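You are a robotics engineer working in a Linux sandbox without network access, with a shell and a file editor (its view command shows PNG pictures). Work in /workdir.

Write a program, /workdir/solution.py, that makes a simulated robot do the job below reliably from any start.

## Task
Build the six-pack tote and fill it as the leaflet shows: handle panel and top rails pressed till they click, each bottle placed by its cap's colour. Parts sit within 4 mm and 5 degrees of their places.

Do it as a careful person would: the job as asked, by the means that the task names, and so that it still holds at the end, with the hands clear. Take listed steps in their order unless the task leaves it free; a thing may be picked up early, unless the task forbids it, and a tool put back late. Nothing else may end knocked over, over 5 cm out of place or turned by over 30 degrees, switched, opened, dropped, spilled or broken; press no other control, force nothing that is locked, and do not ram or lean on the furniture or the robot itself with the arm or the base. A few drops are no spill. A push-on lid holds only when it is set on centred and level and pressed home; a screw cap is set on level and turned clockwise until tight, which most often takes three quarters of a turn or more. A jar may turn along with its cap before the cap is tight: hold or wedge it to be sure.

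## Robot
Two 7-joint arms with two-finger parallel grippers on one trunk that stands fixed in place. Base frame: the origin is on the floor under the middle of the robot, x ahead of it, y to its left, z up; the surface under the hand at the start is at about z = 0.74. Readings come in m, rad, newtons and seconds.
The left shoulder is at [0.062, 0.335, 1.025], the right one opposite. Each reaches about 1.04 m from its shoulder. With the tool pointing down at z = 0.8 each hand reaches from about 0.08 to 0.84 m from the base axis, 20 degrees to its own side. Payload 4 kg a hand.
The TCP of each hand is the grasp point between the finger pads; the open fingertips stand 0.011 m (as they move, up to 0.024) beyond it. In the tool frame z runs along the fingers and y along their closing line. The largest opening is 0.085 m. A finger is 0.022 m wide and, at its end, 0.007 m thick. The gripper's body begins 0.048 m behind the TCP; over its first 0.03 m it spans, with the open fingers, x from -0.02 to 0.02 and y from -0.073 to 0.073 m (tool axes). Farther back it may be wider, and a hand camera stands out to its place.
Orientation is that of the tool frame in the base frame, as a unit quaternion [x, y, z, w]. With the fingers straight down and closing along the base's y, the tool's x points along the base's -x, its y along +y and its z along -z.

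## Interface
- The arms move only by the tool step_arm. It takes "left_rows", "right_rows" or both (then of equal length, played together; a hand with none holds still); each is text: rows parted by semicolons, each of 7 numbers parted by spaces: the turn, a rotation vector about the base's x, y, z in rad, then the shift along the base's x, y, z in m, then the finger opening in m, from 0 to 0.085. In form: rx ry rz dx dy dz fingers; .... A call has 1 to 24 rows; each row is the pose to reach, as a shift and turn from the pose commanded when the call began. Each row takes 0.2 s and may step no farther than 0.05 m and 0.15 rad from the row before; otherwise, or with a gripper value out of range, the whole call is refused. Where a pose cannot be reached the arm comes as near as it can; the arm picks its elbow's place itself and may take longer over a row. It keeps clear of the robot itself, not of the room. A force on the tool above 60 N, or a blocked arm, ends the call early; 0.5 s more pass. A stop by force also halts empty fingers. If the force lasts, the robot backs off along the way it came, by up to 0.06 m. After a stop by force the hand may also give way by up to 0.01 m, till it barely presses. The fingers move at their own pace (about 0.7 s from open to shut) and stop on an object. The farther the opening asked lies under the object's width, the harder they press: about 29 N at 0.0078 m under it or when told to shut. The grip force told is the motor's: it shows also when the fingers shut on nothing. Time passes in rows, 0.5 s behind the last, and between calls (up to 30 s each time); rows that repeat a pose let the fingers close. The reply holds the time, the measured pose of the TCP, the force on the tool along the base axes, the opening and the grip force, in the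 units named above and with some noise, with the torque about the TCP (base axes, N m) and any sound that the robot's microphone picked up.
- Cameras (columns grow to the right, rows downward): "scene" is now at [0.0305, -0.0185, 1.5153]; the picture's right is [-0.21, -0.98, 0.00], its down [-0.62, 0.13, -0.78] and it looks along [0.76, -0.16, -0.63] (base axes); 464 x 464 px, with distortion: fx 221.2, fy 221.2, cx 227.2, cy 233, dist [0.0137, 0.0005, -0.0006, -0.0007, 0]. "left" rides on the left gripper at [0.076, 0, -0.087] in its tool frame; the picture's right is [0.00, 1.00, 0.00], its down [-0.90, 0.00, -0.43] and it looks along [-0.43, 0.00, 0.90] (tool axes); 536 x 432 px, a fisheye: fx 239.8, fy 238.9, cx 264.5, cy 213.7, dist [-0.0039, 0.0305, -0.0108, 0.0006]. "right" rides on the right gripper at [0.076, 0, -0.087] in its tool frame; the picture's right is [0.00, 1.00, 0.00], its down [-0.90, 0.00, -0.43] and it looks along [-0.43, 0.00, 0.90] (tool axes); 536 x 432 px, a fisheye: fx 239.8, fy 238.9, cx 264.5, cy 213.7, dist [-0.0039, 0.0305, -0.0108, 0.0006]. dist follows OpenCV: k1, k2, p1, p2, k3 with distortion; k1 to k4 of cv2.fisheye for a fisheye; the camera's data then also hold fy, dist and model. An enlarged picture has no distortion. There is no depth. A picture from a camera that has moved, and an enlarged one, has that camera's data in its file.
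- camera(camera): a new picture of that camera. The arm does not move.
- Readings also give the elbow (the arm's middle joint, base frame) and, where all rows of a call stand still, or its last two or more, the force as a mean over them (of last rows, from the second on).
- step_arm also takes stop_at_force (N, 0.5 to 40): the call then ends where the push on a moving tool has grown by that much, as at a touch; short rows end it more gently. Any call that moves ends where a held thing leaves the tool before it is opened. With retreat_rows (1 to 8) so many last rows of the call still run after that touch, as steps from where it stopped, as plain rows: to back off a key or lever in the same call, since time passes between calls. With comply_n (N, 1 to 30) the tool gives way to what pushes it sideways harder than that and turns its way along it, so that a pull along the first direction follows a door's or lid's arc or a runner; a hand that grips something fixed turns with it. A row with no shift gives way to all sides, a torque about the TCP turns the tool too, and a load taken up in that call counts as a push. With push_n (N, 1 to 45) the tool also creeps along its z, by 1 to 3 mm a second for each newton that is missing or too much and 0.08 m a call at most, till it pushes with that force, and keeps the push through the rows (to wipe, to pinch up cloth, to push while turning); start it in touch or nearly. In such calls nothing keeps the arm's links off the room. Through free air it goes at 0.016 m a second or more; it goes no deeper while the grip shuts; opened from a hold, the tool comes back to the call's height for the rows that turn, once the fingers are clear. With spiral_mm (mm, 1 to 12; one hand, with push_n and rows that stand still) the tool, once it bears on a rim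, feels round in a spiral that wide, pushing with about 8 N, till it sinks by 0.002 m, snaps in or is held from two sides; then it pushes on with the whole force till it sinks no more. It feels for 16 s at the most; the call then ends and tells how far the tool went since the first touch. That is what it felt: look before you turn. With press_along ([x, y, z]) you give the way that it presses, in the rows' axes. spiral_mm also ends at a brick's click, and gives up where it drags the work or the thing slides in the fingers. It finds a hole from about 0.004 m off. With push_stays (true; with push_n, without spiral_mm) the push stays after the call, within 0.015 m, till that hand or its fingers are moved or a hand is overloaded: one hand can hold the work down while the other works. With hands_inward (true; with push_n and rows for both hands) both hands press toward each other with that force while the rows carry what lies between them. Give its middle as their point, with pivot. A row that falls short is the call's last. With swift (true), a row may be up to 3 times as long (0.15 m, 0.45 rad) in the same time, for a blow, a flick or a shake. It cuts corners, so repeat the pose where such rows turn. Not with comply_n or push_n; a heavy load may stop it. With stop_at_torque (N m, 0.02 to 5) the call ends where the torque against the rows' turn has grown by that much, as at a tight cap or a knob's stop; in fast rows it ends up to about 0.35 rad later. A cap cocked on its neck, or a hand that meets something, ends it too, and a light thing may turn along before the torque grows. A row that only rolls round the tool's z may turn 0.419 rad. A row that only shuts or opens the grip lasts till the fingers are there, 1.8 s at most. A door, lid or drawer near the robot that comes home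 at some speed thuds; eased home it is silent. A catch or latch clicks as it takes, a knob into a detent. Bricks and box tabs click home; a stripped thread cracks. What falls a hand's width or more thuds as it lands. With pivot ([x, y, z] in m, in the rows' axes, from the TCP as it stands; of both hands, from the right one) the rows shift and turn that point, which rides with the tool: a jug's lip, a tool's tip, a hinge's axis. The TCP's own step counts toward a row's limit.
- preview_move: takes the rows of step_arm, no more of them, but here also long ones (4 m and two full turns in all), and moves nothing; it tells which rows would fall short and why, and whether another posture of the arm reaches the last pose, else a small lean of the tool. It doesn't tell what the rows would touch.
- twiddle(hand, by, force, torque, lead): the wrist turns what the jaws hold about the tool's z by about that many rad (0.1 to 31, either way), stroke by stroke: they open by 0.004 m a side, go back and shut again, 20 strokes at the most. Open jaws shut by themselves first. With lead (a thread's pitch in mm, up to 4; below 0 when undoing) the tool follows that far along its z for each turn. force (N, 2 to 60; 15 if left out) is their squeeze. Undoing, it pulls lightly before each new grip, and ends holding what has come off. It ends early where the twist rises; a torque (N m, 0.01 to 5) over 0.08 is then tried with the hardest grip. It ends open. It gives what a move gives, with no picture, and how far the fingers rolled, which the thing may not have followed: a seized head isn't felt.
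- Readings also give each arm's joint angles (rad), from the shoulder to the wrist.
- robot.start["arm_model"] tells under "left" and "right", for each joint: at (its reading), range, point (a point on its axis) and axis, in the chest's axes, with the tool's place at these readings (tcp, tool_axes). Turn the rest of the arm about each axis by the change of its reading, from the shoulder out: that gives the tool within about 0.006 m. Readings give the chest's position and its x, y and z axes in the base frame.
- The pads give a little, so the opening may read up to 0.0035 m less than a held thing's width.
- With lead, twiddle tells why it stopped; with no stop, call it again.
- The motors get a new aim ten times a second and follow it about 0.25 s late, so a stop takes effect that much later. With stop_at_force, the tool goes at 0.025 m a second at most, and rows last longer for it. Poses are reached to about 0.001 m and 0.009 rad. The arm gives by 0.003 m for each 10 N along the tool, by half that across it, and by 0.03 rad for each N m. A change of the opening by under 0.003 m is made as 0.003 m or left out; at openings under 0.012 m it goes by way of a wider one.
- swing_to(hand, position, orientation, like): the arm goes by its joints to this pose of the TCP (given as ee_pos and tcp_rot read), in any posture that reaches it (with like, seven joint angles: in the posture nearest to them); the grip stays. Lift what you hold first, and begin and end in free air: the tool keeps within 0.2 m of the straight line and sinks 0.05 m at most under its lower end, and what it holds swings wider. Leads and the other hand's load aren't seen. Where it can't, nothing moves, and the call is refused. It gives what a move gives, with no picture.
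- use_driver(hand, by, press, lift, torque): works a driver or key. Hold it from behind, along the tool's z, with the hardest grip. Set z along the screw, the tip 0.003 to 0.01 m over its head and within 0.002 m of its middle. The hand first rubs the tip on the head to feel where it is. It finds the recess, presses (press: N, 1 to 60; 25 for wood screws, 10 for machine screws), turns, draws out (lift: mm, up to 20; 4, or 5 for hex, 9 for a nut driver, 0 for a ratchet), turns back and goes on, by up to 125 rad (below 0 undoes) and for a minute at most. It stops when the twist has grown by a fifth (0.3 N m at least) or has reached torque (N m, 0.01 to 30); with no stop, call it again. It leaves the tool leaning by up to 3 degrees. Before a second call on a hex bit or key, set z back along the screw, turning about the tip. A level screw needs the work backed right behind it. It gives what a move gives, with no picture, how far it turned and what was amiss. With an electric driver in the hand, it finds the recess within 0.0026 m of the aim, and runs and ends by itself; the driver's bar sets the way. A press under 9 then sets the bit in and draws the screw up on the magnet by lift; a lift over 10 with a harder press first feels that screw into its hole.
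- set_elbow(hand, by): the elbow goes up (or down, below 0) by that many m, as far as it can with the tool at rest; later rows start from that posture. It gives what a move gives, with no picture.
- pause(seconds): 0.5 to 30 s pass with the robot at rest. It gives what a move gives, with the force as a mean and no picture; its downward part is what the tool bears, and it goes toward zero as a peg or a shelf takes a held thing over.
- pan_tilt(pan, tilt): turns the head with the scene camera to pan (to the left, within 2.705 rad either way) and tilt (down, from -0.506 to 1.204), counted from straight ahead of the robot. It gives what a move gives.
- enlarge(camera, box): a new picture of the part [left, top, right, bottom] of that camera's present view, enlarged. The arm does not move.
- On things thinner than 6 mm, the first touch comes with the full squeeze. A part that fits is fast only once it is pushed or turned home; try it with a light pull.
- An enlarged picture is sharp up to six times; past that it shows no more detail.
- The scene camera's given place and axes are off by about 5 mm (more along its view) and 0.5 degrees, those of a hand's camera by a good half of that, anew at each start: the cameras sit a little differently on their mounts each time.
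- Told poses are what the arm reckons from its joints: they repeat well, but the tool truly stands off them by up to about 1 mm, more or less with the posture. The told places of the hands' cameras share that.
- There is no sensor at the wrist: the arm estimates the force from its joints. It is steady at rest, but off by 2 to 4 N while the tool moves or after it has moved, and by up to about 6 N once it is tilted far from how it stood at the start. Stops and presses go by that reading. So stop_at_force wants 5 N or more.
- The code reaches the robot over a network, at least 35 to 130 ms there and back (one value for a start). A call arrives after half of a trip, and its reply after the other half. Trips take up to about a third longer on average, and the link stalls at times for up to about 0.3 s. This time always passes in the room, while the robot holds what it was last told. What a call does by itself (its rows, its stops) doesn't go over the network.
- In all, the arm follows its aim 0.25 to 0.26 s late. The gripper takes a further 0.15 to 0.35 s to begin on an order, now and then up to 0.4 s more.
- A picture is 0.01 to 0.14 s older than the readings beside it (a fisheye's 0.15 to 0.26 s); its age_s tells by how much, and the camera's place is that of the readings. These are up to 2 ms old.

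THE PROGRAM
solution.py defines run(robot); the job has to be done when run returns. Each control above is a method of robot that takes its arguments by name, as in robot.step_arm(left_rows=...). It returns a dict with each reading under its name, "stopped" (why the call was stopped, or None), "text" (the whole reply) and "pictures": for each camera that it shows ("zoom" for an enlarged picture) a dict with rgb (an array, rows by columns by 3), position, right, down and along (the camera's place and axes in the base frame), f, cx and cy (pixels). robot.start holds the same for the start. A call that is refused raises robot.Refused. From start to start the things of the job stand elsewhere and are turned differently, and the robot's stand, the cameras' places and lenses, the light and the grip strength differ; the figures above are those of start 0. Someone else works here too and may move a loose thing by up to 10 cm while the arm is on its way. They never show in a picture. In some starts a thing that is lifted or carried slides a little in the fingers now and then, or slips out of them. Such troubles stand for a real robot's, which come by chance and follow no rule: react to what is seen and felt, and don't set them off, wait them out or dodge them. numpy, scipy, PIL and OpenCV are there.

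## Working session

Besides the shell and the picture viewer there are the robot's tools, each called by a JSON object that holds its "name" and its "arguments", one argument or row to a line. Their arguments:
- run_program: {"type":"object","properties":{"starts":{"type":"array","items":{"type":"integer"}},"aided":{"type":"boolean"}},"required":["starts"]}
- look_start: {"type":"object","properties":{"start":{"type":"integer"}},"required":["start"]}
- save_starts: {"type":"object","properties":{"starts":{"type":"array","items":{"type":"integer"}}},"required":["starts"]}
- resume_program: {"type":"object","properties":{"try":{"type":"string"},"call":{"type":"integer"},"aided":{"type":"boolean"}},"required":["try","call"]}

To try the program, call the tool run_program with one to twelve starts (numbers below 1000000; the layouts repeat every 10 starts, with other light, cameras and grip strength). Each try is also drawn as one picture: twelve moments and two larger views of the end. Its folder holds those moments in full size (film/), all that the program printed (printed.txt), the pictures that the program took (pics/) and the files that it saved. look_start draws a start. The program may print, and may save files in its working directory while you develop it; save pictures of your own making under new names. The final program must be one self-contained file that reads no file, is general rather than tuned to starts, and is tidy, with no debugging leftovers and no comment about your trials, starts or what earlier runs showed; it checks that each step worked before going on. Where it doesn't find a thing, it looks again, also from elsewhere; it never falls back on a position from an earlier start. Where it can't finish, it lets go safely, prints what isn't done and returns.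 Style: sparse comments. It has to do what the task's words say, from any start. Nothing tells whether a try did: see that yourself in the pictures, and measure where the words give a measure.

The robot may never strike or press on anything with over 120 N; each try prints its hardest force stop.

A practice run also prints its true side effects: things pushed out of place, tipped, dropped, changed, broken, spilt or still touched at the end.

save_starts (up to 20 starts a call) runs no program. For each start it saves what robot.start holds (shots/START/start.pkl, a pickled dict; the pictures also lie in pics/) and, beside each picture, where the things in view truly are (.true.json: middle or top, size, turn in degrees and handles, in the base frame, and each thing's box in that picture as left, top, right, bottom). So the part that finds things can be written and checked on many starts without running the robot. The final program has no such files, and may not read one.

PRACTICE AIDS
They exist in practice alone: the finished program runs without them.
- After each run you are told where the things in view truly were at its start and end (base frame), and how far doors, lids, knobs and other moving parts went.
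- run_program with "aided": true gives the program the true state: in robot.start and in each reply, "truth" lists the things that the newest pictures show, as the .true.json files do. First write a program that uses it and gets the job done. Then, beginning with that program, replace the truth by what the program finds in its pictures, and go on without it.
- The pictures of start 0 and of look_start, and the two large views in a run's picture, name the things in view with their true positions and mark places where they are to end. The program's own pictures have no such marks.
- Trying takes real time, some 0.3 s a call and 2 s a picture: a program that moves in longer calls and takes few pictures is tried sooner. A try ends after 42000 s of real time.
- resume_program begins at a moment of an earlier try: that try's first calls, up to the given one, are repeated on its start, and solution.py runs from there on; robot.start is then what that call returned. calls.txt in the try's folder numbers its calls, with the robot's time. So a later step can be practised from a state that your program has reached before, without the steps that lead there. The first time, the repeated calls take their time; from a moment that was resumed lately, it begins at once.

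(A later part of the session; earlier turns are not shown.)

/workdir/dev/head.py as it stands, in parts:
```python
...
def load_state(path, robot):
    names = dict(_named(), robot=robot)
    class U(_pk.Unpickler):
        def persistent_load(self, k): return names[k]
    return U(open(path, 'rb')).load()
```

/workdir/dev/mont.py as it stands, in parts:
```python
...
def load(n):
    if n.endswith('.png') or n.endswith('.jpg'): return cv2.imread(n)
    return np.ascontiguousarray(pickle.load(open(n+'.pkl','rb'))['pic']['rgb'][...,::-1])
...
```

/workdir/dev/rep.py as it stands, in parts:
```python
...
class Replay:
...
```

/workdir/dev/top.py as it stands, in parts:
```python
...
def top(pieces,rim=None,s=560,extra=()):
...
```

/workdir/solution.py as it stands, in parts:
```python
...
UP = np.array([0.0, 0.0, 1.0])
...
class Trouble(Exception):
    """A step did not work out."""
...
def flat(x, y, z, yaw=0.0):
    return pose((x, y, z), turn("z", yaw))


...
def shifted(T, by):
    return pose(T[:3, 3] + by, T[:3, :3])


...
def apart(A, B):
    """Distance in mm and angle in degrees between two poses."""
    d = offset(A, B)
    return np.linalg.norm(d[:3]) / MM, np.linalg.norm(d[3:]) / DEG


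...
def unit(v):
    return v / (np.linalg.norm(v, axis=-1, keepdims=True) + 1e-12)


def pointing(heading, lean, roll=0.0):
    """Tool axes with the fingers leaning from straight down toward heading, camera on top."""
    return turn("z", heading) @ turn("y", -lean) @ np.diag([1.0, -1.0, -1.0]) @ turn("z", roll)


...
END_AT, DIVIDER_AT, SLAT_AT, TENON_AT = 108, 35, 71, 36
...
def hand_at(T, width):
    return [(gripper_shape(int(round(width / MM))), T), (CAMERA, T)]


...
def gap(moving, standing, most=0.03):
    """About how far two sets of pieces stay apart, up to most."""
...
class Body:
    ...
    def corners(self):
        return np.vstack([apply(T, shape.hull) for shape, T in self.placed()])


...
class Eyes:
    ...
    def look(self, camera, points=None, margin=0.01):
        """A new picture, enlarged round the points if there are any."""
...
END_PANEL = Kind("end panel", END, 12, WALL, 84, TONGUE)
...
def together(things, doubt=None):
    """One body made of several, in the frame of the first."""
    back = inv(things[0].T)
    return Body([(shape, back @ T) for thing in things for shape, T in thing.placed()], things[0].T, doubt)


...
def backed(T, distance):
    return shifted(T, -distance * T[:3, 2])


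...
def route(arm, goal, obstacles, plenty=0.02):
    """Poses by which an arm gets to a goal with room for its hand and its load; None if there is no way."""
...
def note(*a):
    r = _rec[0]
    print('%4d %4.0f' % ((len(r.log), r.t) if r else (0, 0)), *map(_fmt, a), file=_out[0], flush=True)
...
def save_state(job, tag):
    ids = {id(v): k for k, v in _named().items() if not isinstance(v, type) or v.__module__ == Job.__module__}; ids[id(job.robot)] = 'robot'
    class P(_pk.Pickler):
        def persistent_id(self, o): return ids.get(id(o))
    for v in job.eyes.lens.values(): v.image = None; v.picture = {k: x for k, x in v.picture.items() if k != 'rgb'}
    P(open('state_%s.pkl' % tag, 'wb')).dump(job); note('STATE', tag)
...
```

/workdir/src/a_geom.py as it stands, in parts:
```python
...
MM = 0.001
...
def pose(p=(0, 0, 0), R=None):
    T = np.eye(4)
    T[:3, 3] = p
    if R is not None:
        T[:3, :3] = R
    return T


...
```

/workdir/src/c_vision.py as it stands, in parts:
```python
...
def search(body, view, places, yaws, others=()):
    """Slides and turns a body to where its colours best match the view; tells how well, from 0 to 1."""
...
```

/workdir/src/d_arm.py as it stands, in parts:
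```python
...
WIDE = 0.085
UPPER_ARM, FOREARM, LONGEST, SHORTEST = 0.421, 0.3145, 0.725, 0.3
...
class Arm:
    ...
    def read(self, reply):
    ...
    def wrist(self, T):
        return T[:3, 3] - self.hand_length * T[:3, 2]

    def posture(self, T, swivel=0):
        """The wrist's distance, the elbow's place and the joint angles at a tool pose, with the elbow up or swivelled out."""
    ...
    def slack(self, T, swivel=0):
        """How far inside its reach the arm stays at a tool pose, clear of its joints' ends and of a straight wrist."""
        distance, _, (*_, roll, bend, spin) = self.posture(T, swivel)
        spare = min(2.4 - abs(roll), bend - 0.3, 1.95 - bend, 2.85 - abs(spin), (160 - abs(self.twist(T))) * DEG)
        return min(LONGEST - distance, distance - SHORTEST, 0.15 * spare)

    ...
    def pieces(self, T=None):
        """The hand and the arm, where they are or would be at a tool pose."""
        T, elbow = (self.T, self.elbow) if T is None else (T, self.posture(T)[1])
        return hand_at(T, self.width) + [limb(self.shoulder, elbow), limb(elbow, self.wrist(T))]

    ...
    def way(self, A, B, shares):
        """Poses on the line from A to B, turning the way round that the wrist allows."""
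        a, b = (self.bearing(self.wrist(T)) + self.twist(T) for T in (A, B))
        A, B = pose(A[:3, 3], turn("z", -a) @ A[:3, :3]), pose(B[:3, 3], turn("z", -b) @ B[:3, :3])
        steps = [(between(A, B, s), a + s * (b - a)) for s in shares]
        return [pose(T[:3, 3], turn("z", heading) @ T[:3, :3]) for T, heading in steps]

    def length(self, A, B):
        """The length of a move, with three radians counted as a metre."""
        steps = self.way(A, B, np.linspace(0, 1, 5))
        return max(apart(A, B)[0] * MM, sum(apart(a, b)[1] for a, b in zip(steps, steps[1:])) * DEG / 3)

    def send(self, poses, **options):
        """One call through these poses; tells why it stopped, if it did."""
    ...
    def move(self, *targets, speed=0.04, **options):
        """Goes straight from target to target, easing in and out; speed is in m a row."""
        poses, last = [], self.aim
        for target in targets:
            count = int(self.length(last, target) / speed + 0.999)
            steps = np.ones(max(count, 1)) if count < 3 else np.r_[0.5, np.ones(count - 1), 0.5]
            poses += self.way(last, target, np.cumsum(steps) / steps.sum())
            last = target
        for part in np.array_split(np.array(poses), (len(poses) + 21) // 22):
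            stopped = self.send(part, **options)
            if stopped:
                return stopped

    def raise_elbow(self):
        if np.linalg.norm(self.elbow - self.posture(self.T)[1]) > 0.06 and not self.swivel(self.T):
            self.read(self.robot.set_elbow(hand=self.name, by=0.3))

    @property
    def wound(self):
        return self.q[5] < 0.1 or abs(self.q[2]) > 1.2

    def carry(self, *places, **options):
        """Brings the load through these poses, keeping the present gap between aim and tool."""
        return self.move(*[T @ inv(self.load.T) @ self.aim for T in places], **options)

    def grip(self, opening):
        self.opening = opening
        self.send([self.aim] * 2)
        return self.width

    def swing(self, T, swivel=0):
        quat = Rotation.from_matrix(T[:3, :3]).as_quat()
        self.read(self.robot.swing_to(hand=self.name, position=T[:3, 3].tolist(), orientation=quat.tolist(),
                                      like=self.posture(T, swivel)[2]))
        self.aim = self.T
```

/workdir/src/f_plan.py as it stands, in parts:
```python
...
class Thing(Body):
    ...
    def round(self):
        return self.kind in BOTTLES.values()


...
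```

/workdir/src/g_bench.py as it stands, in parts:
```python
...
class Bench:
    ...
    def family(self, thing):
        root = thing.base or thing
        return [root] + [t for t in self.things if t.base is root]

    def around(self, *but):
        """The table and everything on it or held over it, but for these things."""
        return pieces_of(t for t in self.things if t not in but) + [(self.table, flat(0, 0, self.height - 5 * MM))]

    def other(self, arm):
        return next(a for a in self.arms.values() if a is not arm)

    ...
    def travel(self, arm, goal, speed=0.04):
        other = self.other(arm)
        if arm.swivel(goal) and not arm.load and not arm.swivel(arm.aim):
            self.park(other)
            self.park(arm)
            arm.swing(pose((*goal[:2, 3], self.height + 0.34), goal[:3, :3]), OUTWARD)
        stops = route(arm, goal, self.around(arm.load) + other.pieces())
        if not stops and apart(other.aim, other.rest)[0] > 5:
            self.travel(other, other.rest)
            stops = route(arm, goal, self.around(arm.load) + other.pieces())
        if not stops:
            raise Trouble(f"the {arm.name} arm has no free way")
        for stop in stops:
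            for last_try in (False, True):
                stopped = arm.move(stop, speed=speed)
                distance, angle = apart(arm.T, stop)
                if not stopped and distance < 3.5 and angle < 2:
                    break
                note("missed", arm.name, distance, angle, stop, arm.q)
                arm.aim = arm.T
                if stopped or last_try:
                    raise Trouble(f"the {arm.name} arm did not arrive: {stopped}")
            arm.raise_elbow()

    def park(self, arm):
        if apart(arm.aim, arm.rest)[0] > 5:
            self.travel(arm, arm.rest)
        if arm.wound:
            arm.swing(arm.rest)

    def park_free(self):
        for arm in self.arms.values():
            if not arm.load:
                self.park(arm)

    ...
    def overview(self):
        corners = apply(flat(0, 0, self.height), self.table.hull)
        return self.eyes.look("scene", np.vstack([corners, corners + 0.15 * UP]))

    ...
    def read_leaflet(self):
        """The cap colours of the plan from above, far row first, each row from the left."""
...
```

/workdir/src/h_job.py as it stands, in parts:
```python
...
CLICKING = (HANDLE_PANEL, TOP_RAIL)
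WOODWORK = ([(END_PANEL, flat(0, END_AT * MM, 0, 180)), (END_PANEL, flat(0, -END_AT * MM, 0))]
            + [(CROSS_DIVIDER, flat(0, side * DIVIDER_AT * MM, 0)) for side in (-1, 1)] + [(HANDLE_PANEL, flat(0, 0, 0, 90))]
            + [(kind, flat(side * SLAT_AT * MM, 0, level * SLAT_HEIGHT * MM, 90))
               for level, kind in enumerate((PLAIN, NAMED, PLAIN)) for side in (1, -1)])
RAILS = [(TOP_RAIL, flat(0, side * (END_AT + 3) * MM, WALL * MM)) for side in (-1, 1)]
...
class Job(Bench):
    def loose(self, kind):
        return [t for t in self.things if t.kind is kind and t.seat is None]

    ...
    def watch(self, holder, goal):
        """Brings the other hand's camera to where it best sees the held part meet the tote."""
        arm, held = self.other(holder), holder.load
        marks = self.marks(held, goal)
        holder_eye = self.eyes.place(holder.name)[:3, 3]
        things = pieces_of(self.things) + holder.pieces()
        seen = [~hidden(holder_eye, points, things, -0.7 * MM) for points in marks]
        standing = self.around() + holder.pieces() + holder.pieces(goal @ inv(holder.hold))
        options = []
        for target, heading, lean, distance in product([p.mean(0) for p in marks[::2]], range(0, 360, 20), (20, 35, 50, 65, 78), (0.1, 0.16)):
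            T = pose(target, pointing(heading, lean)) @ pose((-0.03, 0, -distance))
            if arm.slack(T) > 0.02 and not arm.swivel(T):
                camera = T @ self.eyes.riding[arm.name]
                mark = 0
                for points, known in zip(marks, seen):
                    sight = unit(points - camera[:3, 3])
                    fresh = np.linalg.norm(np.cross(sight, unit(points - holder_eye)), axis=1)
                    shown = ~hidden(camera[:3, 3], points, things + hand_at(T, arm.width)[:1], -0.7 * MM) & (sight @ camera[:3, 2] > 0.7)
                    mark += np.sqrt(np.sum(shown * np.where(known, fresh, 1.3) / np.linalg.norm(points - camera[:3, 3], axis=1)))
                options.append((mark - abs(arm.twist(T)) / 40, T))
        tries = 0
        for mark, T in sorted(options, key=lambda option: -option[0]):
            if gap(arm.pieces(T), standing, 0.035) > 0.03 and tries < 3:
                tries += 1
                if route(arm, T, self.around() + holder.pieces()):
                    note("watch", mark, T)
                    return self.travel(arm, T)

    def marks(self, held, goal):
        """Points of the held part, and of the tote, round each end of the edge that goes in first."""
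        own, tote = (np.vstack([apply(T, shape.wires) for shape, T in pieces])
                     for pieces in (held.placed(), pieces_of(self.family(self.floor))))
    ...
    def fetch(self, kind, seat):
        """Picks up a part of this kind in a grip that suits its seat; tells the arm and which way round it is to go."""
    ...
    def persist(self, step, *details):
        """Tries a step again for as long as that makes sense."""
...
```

View /tmp/m.png

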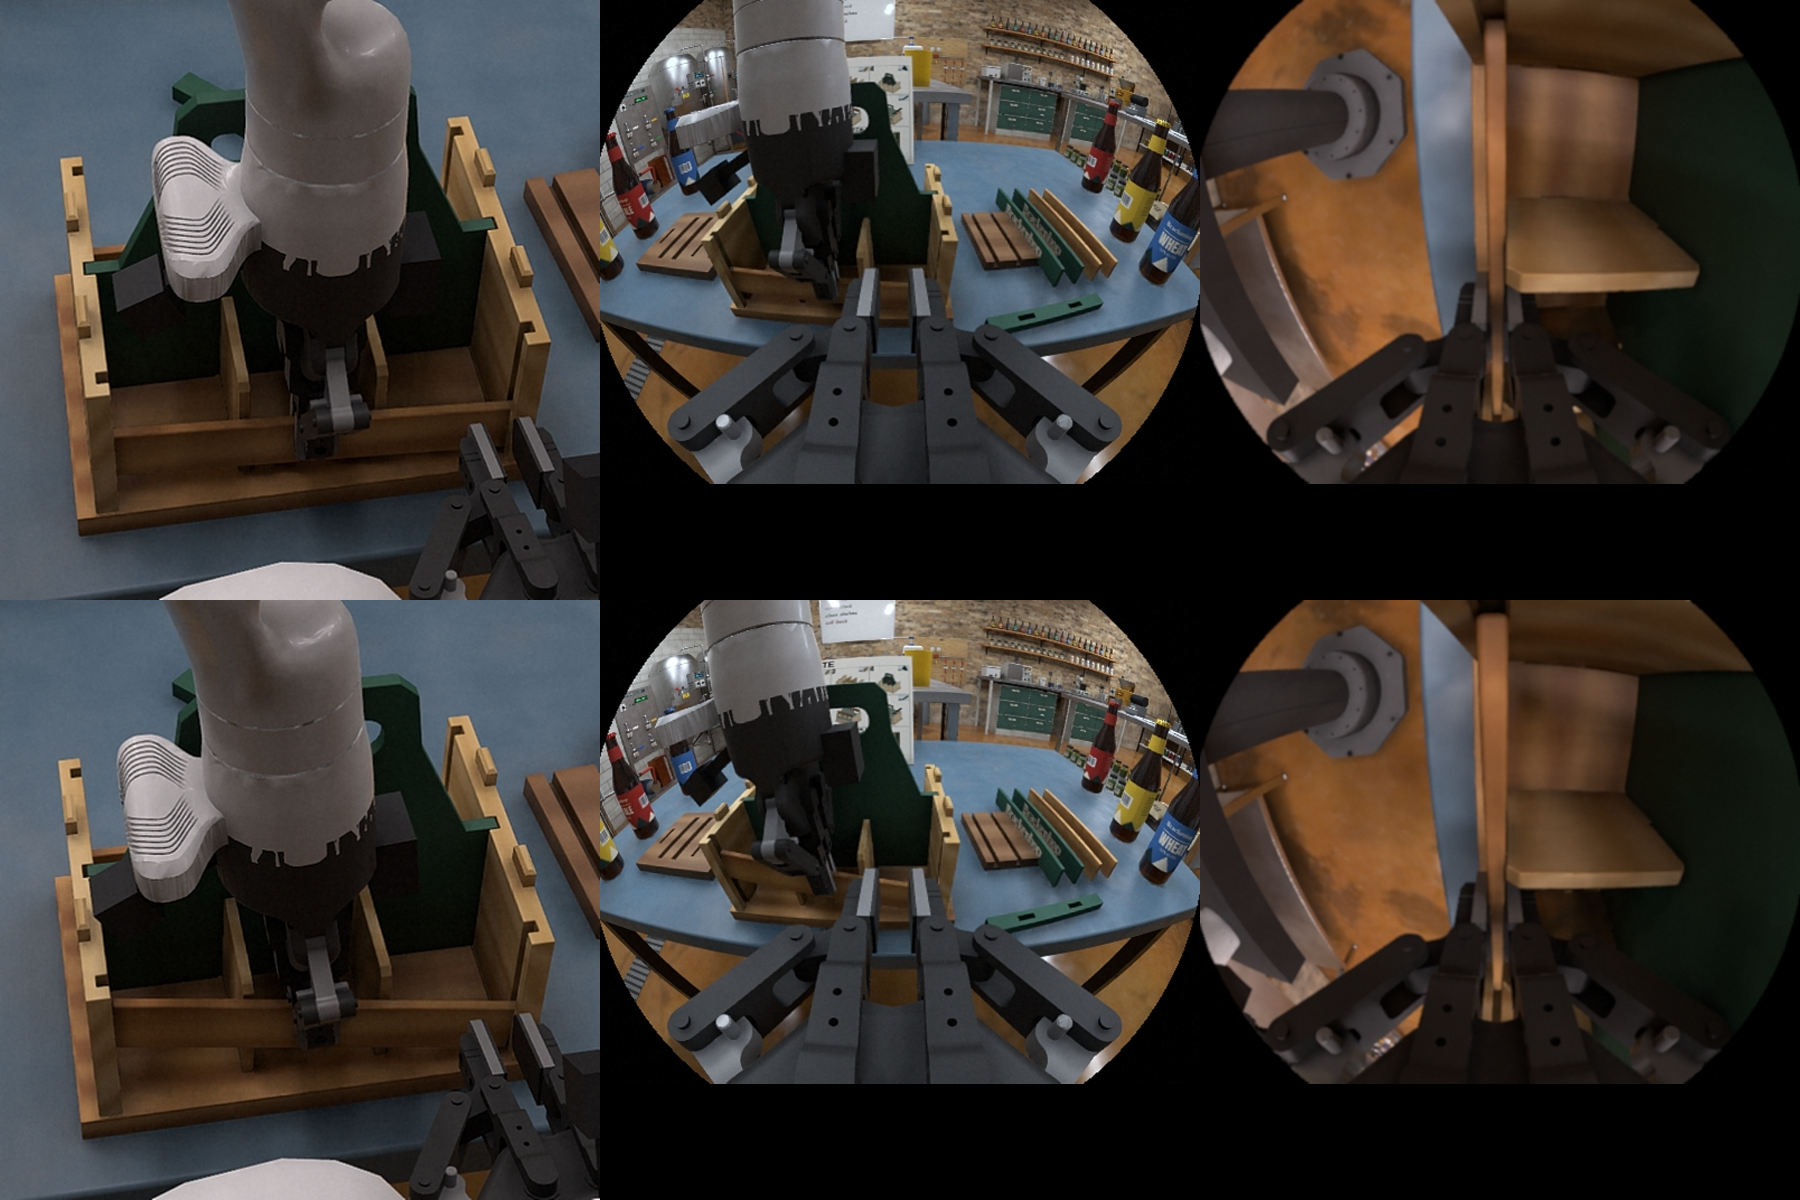

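```bash
cd /workdir; for s in 30 31 32 33 34 35 36 37 38 39; do echo "== $s"; awk '/ took /{f=1} f&&/ sight /{print; f=0}' runs/019_start$s/notes.txt | sed 's/.*\] \[//; s/\]//' | awk '{m=0; for(i=1;i<=3;i++) if(($i>m)||(-$i>m)) m=($i>0?$i:-$i); r=0; for(i=4;i<=6;i++) if(($i>r)||(-$i>r)) r=($i>0?$i:-$i); printf "%.1f/%.1f ", m, r} END{print ""}'; grep -h "DROP" runs/019_start$s/notes.txt; done; python3 - <<'E'
exec(open('/workdir/dev/top.py').read())
F='/workdir/runs/019_start39'
job=load_state(F+'/state_6.pkl', Replay(F))
a=job.arms['left']; print(a.hand_length, a.shoulder)
import re,glob
for f in sorted(glob.glob('/workdir/runs/019_start3*/notes.txt')):
    L=open(f).read().splitlines()
    for i,l in enumerate(L):
        m=re.search(r'watch [\d.]+ \[(\S+) (\S+) (\S+)\|(\S+) (\S+) (\S+)\]',l)
        if m:
            v=np.array(m.groups(),float); T=pose(v[:3]*MM,Rotation.from_euler('xyz',v[3:],degrees=True).as_matrix())
            w=a.wrist(T)
            if w[0]<0.25: print(f[-12:-10], w.round(2), v[4:], L[i+1][10:60] if 'sight' not in L[i+1] else '')
E
```

```text
== 30
6.9/0.5 
 157  272 DROP end panel [612.1 -27.7 908.0|0.12 0.08 5.17] 0.00
== 31
2.4/0.3 0.4/0.3 0.3/0.3 1.0/0.4 0.7/0.4 0.7/0.4 1.1/0.6 0.8/0.7 3.9/0.6 0.7/0.7 0.8/0.8 1.4/2.2 0.9/0.5 1.0/0.3 5.6/0.6 0.4/0.4 1.9/0.3 1.2/0.5 1.0/0.4 
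== 32
0.3/0.2 0.6/0.2 
 182  314 DROP divider [609.0 -156.4 906.1|0.26 0.10 -5.53] 0.00
== 33

  60  103 DROP top rail [570.1 -327.2 766.8|-0.01 -0.01 75.16] 0.00
== 34
0.2/0.3 0.3/0.1 1.1/0.2 2.0/0.4 0.8/0.2 0.7/0.4 1.6/0.7 1.3/0.9 0.6/0.5 0.7/0.8 2.1/0.8 0.2/0.2 0.5/0.2 0.4/0.1 1.0/0.5 0.6/0.8 
== 35
0.6/0.3 1.0/0.3 0.7/0.1 1.2/0.2 1.4/0.1 0.5/0.4 0.7/0.8 0.3/0.7 0.8/0.5 1.2/0.5 0.7/0.8 
== 36
0.8/0.4 0.6/0.2 0.9/0.4 1.1/0.1 1.0/0.1 0.6/0.3 1.3/0.7 1.1/0.7 1.4/0.3 1.0/0.8 1.5/0.8 0.9/0.7 0.6/0.1 1.6/0.2 1.5/0.6 0.3/0.1 0.9/0.2 0.8/0.2 0.8/0.9 
== 37
0.7/0.2 1.2/0.2 0.6/0.3 0.8/0.7 0.3/0.1 3.0/0.4 0.5/0.9 
== 38

  62  102 DROP top rail [586.3 -194.3 770.8|-0.01 -0.01 74.01] 0.00
== 39
0.3/0.4 1.0/0.3 0.3/0.1 0.1/0.3 1.0/0.5 1.1/0.4 1.2/0.9 
0.3095004684972221 [0.06 0.34 1.02]
30 [0.25 0.07 1.03] [-50. -20.] 
31 [0.2  0.26 0.86] [-78. -40.] 
31 [ 0.2  -0.32  0.85] [-78.  20.] 
31 [ 0.16 -0.09  1.07] [-65.   0.] 
31 [ 0.19 -0.27  0.94] [-78.   0.] 
34 [0.24 0.05 1.03] [-50. -20.] 
34 [ 0.24 -0.1   1.04] [-50. -20.] 
34 [ 0.2  -0.27  0.94] [-65.  20.] 
34 [ 0.12 -0.09  1.06] [-65. -20.] 
34 [ 0.12 -0.09  1.09] [-65. -20.] 
34 [ 0.12 -0.09  1.12] [-65. -20.] 
35 [ 0.22 -0.04  1.08] [-50. -20.] 
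35 [0.22 0.03 1.07] [-50. -20.] 
35 [ 0.08 -0.2   0.96] [-78.   0.] 
35 [ 0.14 -0.05  1.09] [-65. -20.] 
35 [ 0.14 -0.05  1.12] [-65. -20.] 
35 [ 0.17 -0.25  0.95] [-78.   0.] TEXT left hand out of reach, approached as far as 
35 [ 0.17 -0.25  0.95] [-78.   0.] TEXT left hand out of reach, approached as far as 
35 [ 0.17 -0.25  0.95] [-78.   0.] TEXT left hand out of reach, approached as far as 
35 [ 0.17 -0.25  0.95] [-78.   0.] TEXT left hand out of reach, approached as far as 
35 [ 0.17 -0.25  0.95] [-78.   0.] TEXT left hand out of reach, approached as far as 
35 [ 0.17 -0.25  0.95] [-78.   0.] TEXT left hand out of reach, approached as far as 
35 [ 0.17 -0.25  0.95] [-78.   0.] TEXT left hand out of reach, approached as far as 
36 [0.25 0.08 1.03] [-50. -20.] 
36 [ 0.19 -0.18  0.94] [-65.   0.] 
36 [ 0.13 -0.07  1.12] [-65. -20.] 
36 [ 0.16 -0.12  1.06] [-65. -20.] 
36 [0.23 0.22 0.97] [-78. -40.] 
37 [ 0.18 -0.17  0.94] [-65.   0.] 
37 [0.22 0.03 1.07] [-50. -20.] 
37 [ 0.08 -0.2   0.95] [-78.   0.] 
37 [ 0.07 -0.2   0.96] [-78.   0.] 
37 [ 0.07 -0.2   0.96] [-78.   0.] 
37 [ 0.07 -0.2   0.96] [-78.   0.] TEXT left hand out of reach, approached as far as 
37 [ 0.07 -0.2   0.96] [-78.   0.] 
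37 [ 0.07 -0.2   0.96] [-78.   0.] 
37 [ 0.07 -0.2   0.96] [-78.   0.] TEXT left hand out of reach, approached as far as 
39 [0.22 0.02 1.07] [-50. -20.] 
39 [ 0.14 -0.21  0.94] [-78.   0.] 
39 [ 0.14 -0.21  0.95] [-78.   0.] 
39 [ 0.14 -0.21  0.94] [-78.   0.] 
39 [ 0.14 -0.2   0.94] [-78.   0.] 
39 [ 0.14 -0.2   0.94] [-78.   0.] 
39 [ 0.14 -0.2   0.94] [-78.   0.] 
39 [ 0.14 -0.2   0.94] [-78.   0.] 
```

```bash
cd /workdir; cp -r src src_v19; python3 - <<'E'
import re
def sub(f,a,b,n=1):
    s=open(f).read(); assert s.count(a)>=1,(f,a); open(f,'w').write(s.replace(a,b) if n==0 else s.replace(a,b,n))
# arm
sub('src/d_arm.py','''        """How far inside its reach the arm stays at a tool pose, clear of its joints' ends and of a straight wrist."""
''','''        """How far inside its reach the arm stays at a tool pose, clear of the trunk, its joints' ends and a straight wrist."""
''')
sub('src/d_arm.py','''        return min(LONGEST - distance, distance - SHORTEST, 0.15 * spare)''','''        x, y, _ = self.wrist(T) * (1, self.side, 1)
        return min(LONGEST - distance, distance - SHORTEST, 0.15 * spare, max(x - 0.18 + 0.2 * min(y + 0.1, 0), y - 0.25))''')
sub('src/d_arm.py','''            steps = np.ones(max(count, 1)) if count < 3 else np.r_[0.5, np.ones(count - 1), 0.5]
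''','''            steps = np.r_[0.5, np.ones(count - 1), 0.5] if count * speed > 0.011 and count > (speed < 0.01) else np.ones(max(count, 1))
''')
sub('src/g_bench.py','''            for last_try in (False, True):
                stopped = arm.move(stop, speed=speed)
                distance, angle = apart(arm.T, stop)
                if not stopped and distance < 3.5 and angle < 2:
                    break
                note("missed", arm.name, distance, angle, stop, arm.q)
                arm.aim = arm.T
                if stopped or last_try:
                    raise Trouble(f"the {arm.name} arm did not arrive: {stopped}")
            arm.raise_elbow()
''','''            stopped = arm.move(stop, speed=speed)
            if not stopped and not arm.arrived:
                note("missed", arm.name, apart(arm.T, stop), stop, arm.q)
                stopped = arm.send([stop] * 3)
            if stopped or not arm.arrived:
                arm.aim = arm.T
                raise Trouble(f"the {arm.name} arm did not arrive: {stopped}")
            arm.raise_elbow()
''')
sub('src/d_arm.py','''    @property
    def wound(self):''','''    @property
    def arrived(self):
        distance, angle = apart(self.T, self.aim)
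        return distance < 4 and angle < 2

    @property
    def wound(self):''')
sub('src/g_bench.py','''        if apart(arm.aim, arm.rest)[0] > 5:
            self.travel(arm, arm.rest)
        if arm.wound:''','''        if apart(arm.aim, arm.rest)[0] > 5:
            try:
                self.travel(arm, arm.rest)
            except Trouble:
                self.withdraw(arm)
        if arm.wound:''')
sub('src/g_bench.py','''    def park_free(self):''','''    def withdraw(self, arm):
        """Lifts a hand that has no straight way back well over everything, and swings it to rest."""
        arm.move(shifted(arm.aim, 0.03 * UP), speed=0.01, stop_at_force=10)
        for _ in range(8):
            if arm.T[2, 3] < self.height + 0.36:
                arm.move(shifted(arm.aim, (-0.01 * (arm.T[0, 3] > 0.6), 0, 0.05)), speed=0.02, stop_at_force=10)
        arm.swing(arm.rest)

    def park_free(self):''')
sub('src/h_job.py','''                    note("watch", mark, T)
                    return self.travel(arm, T)
''','''                    note("watch", mark, T)
                    try:
                        return self.travel(arm, T)
                    except Trouble:
                        self.park(arm)
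''')
sub('src/h_job.py','''WOODWORK = ([(END_PANEL, flat(0, END_AT * MM, 0, 180)), (END_PANEL, flat(0, -END_AT * MM, 0))]''','''WOODWORK = ([(END_PANEL, flat(0, -END_AT * MM, 0)), (END_PANEL, flat(0, END_AT * MM, 0, 180))]''')
E
cat > dev/m2.py <<'E'
# data for fallen parts: assemble up to a step, then let parts go on the way
class Let(Exception): pass
_travel = Job.travel
def travel(self, arm, goal, speed=0.04):
    if not (arm.load and getattr(self, 'inject', None)): return _travel(self, arm, goal, speed)
    u, self.inject = self.inject, None
    stops = route(arm, goal, self.around(arm.load) + self.other(arm).pieces())
    stops = [arm.aim] + stops
    poses = [T for A, B in zip(stops, stops[1:]) for T in arm.way(A, B, np.linspace(0, 1, int(arm.length(A, B) / speed) + 2)[1:])]
    k = int(u * len(poses))
    for part in np.array_split(np.array(poses[:k + 1]), k // 22 + 1): arm.send(part)
    thing, arm.load = arm.load, None
    arm.opening = arm.width + 0.012
    arm.send((poses[k + 1:] + [poses[-1]] * 4)[:4]); arm.grip(0)
    note('LET', thing.name, u, thing.T)
    raise Let(thing, arm)
Job.travel = travel
def main(robot):
    rng = np.random.default_rng(int(robot.start['left_ee_pos'][1] * 1e6) % 1000003 + int(robot.start['pictures']['scene']['f'] * 1000))
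    job = Job(robot); job.persist(job.survey); job.colours = job.read_leaflet(); job.done = -1
    job.persist(job.make_room); job.done = 0; save_state(job, 0)
    steps = WOODWORK + RAILS
    first = int(rng.choice([0, 0, 1, 1, 2, 2, 3, 3, 4, 5, 7]))
    for kind, seat in steps[:first]:
        job.persist(job.fit_part, kind, seat); job.done += 1
    later = [k for k in range(first + 1, 13) if steps[k][0] is not steps[first][0]]
    for n, k in enumerate([first] + [int(rng.choice([j for j in later if j < 5] or later))] + [int(rng.choice([5, 6, 11, 12]))]):
        kind, seat = steps[k]
        job.park_free()
        region = lambda: np.vstack([together(job.family(t)).corners() for t in (job.floor, rack)])
        rack = job.loose(kind)[0].base or job.loose(kind)[0]
        box = region()
        c0 = len(robot.log); job.overview(); job.eyes.look('scene', box, 0.08)
        arm = job.fetch(kind, seat); job.inject = rng.uniform(0.05, 0.95)
        try: job.travel(arm, shifted(job.floor.T @ arm.load.bound, (kind.entry + 0.02) * UP) @ inv(arm.hold), 0.03)
        except Let as e: thing, arm = e.args
        job.things.remove(thing)
        arm.move(shifted(arm.aim, 0.08 * UP)); job.park_free()
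        c1 = len(robot.log); job.overview(); job.eyes.look('scene', box, 0.08)
        calls = []
        for name, heading, lean in (('left', -40, 20), ('right', 50, 25)):
            a = job.arms[name]
            T = backed(pose((*thing.T[:2, 3], job.height), pointing(heading, lean)), 0.27)
            while a.posture(T)[0] > LONGEST - 0.02: T = shifted(T, -0.01 * unit((a.wrist(T) - a.shoulder) * (1, 1, 0)))
            while gap(hand_at(T, WIDE), job.around(), 0.04) < 0.035: T = shifted(T, (-0.005, 0, 0.01))
            try:
                job.travel(a, T); robot.enlarge(camera=name, box=[107, 60, 429, 320]); calls.append(len(robot.log))
            except Trouble as e: note(e)
            job.park(a)
        job.case = dict(thing=thing, before=(c0 + 1, c0 + 2), after=(c1 + 1, c1 + 2), hands=calls)
        save_state(job, 'd%d' % n)
E
cat dev/build.sh; dev/build.sh dev/m2.py; python3 -c "exec(open('solution.py').read())"
```

```text
#!/bin/sh
cd /workdir; cat src/[a-y]_*.py dev/head.py "$@" > solution.py; python3 -m pyflakes solution.py 2>/dev/null; python3 -c "import ast;ast.parse(open('solution.py').read())"
```

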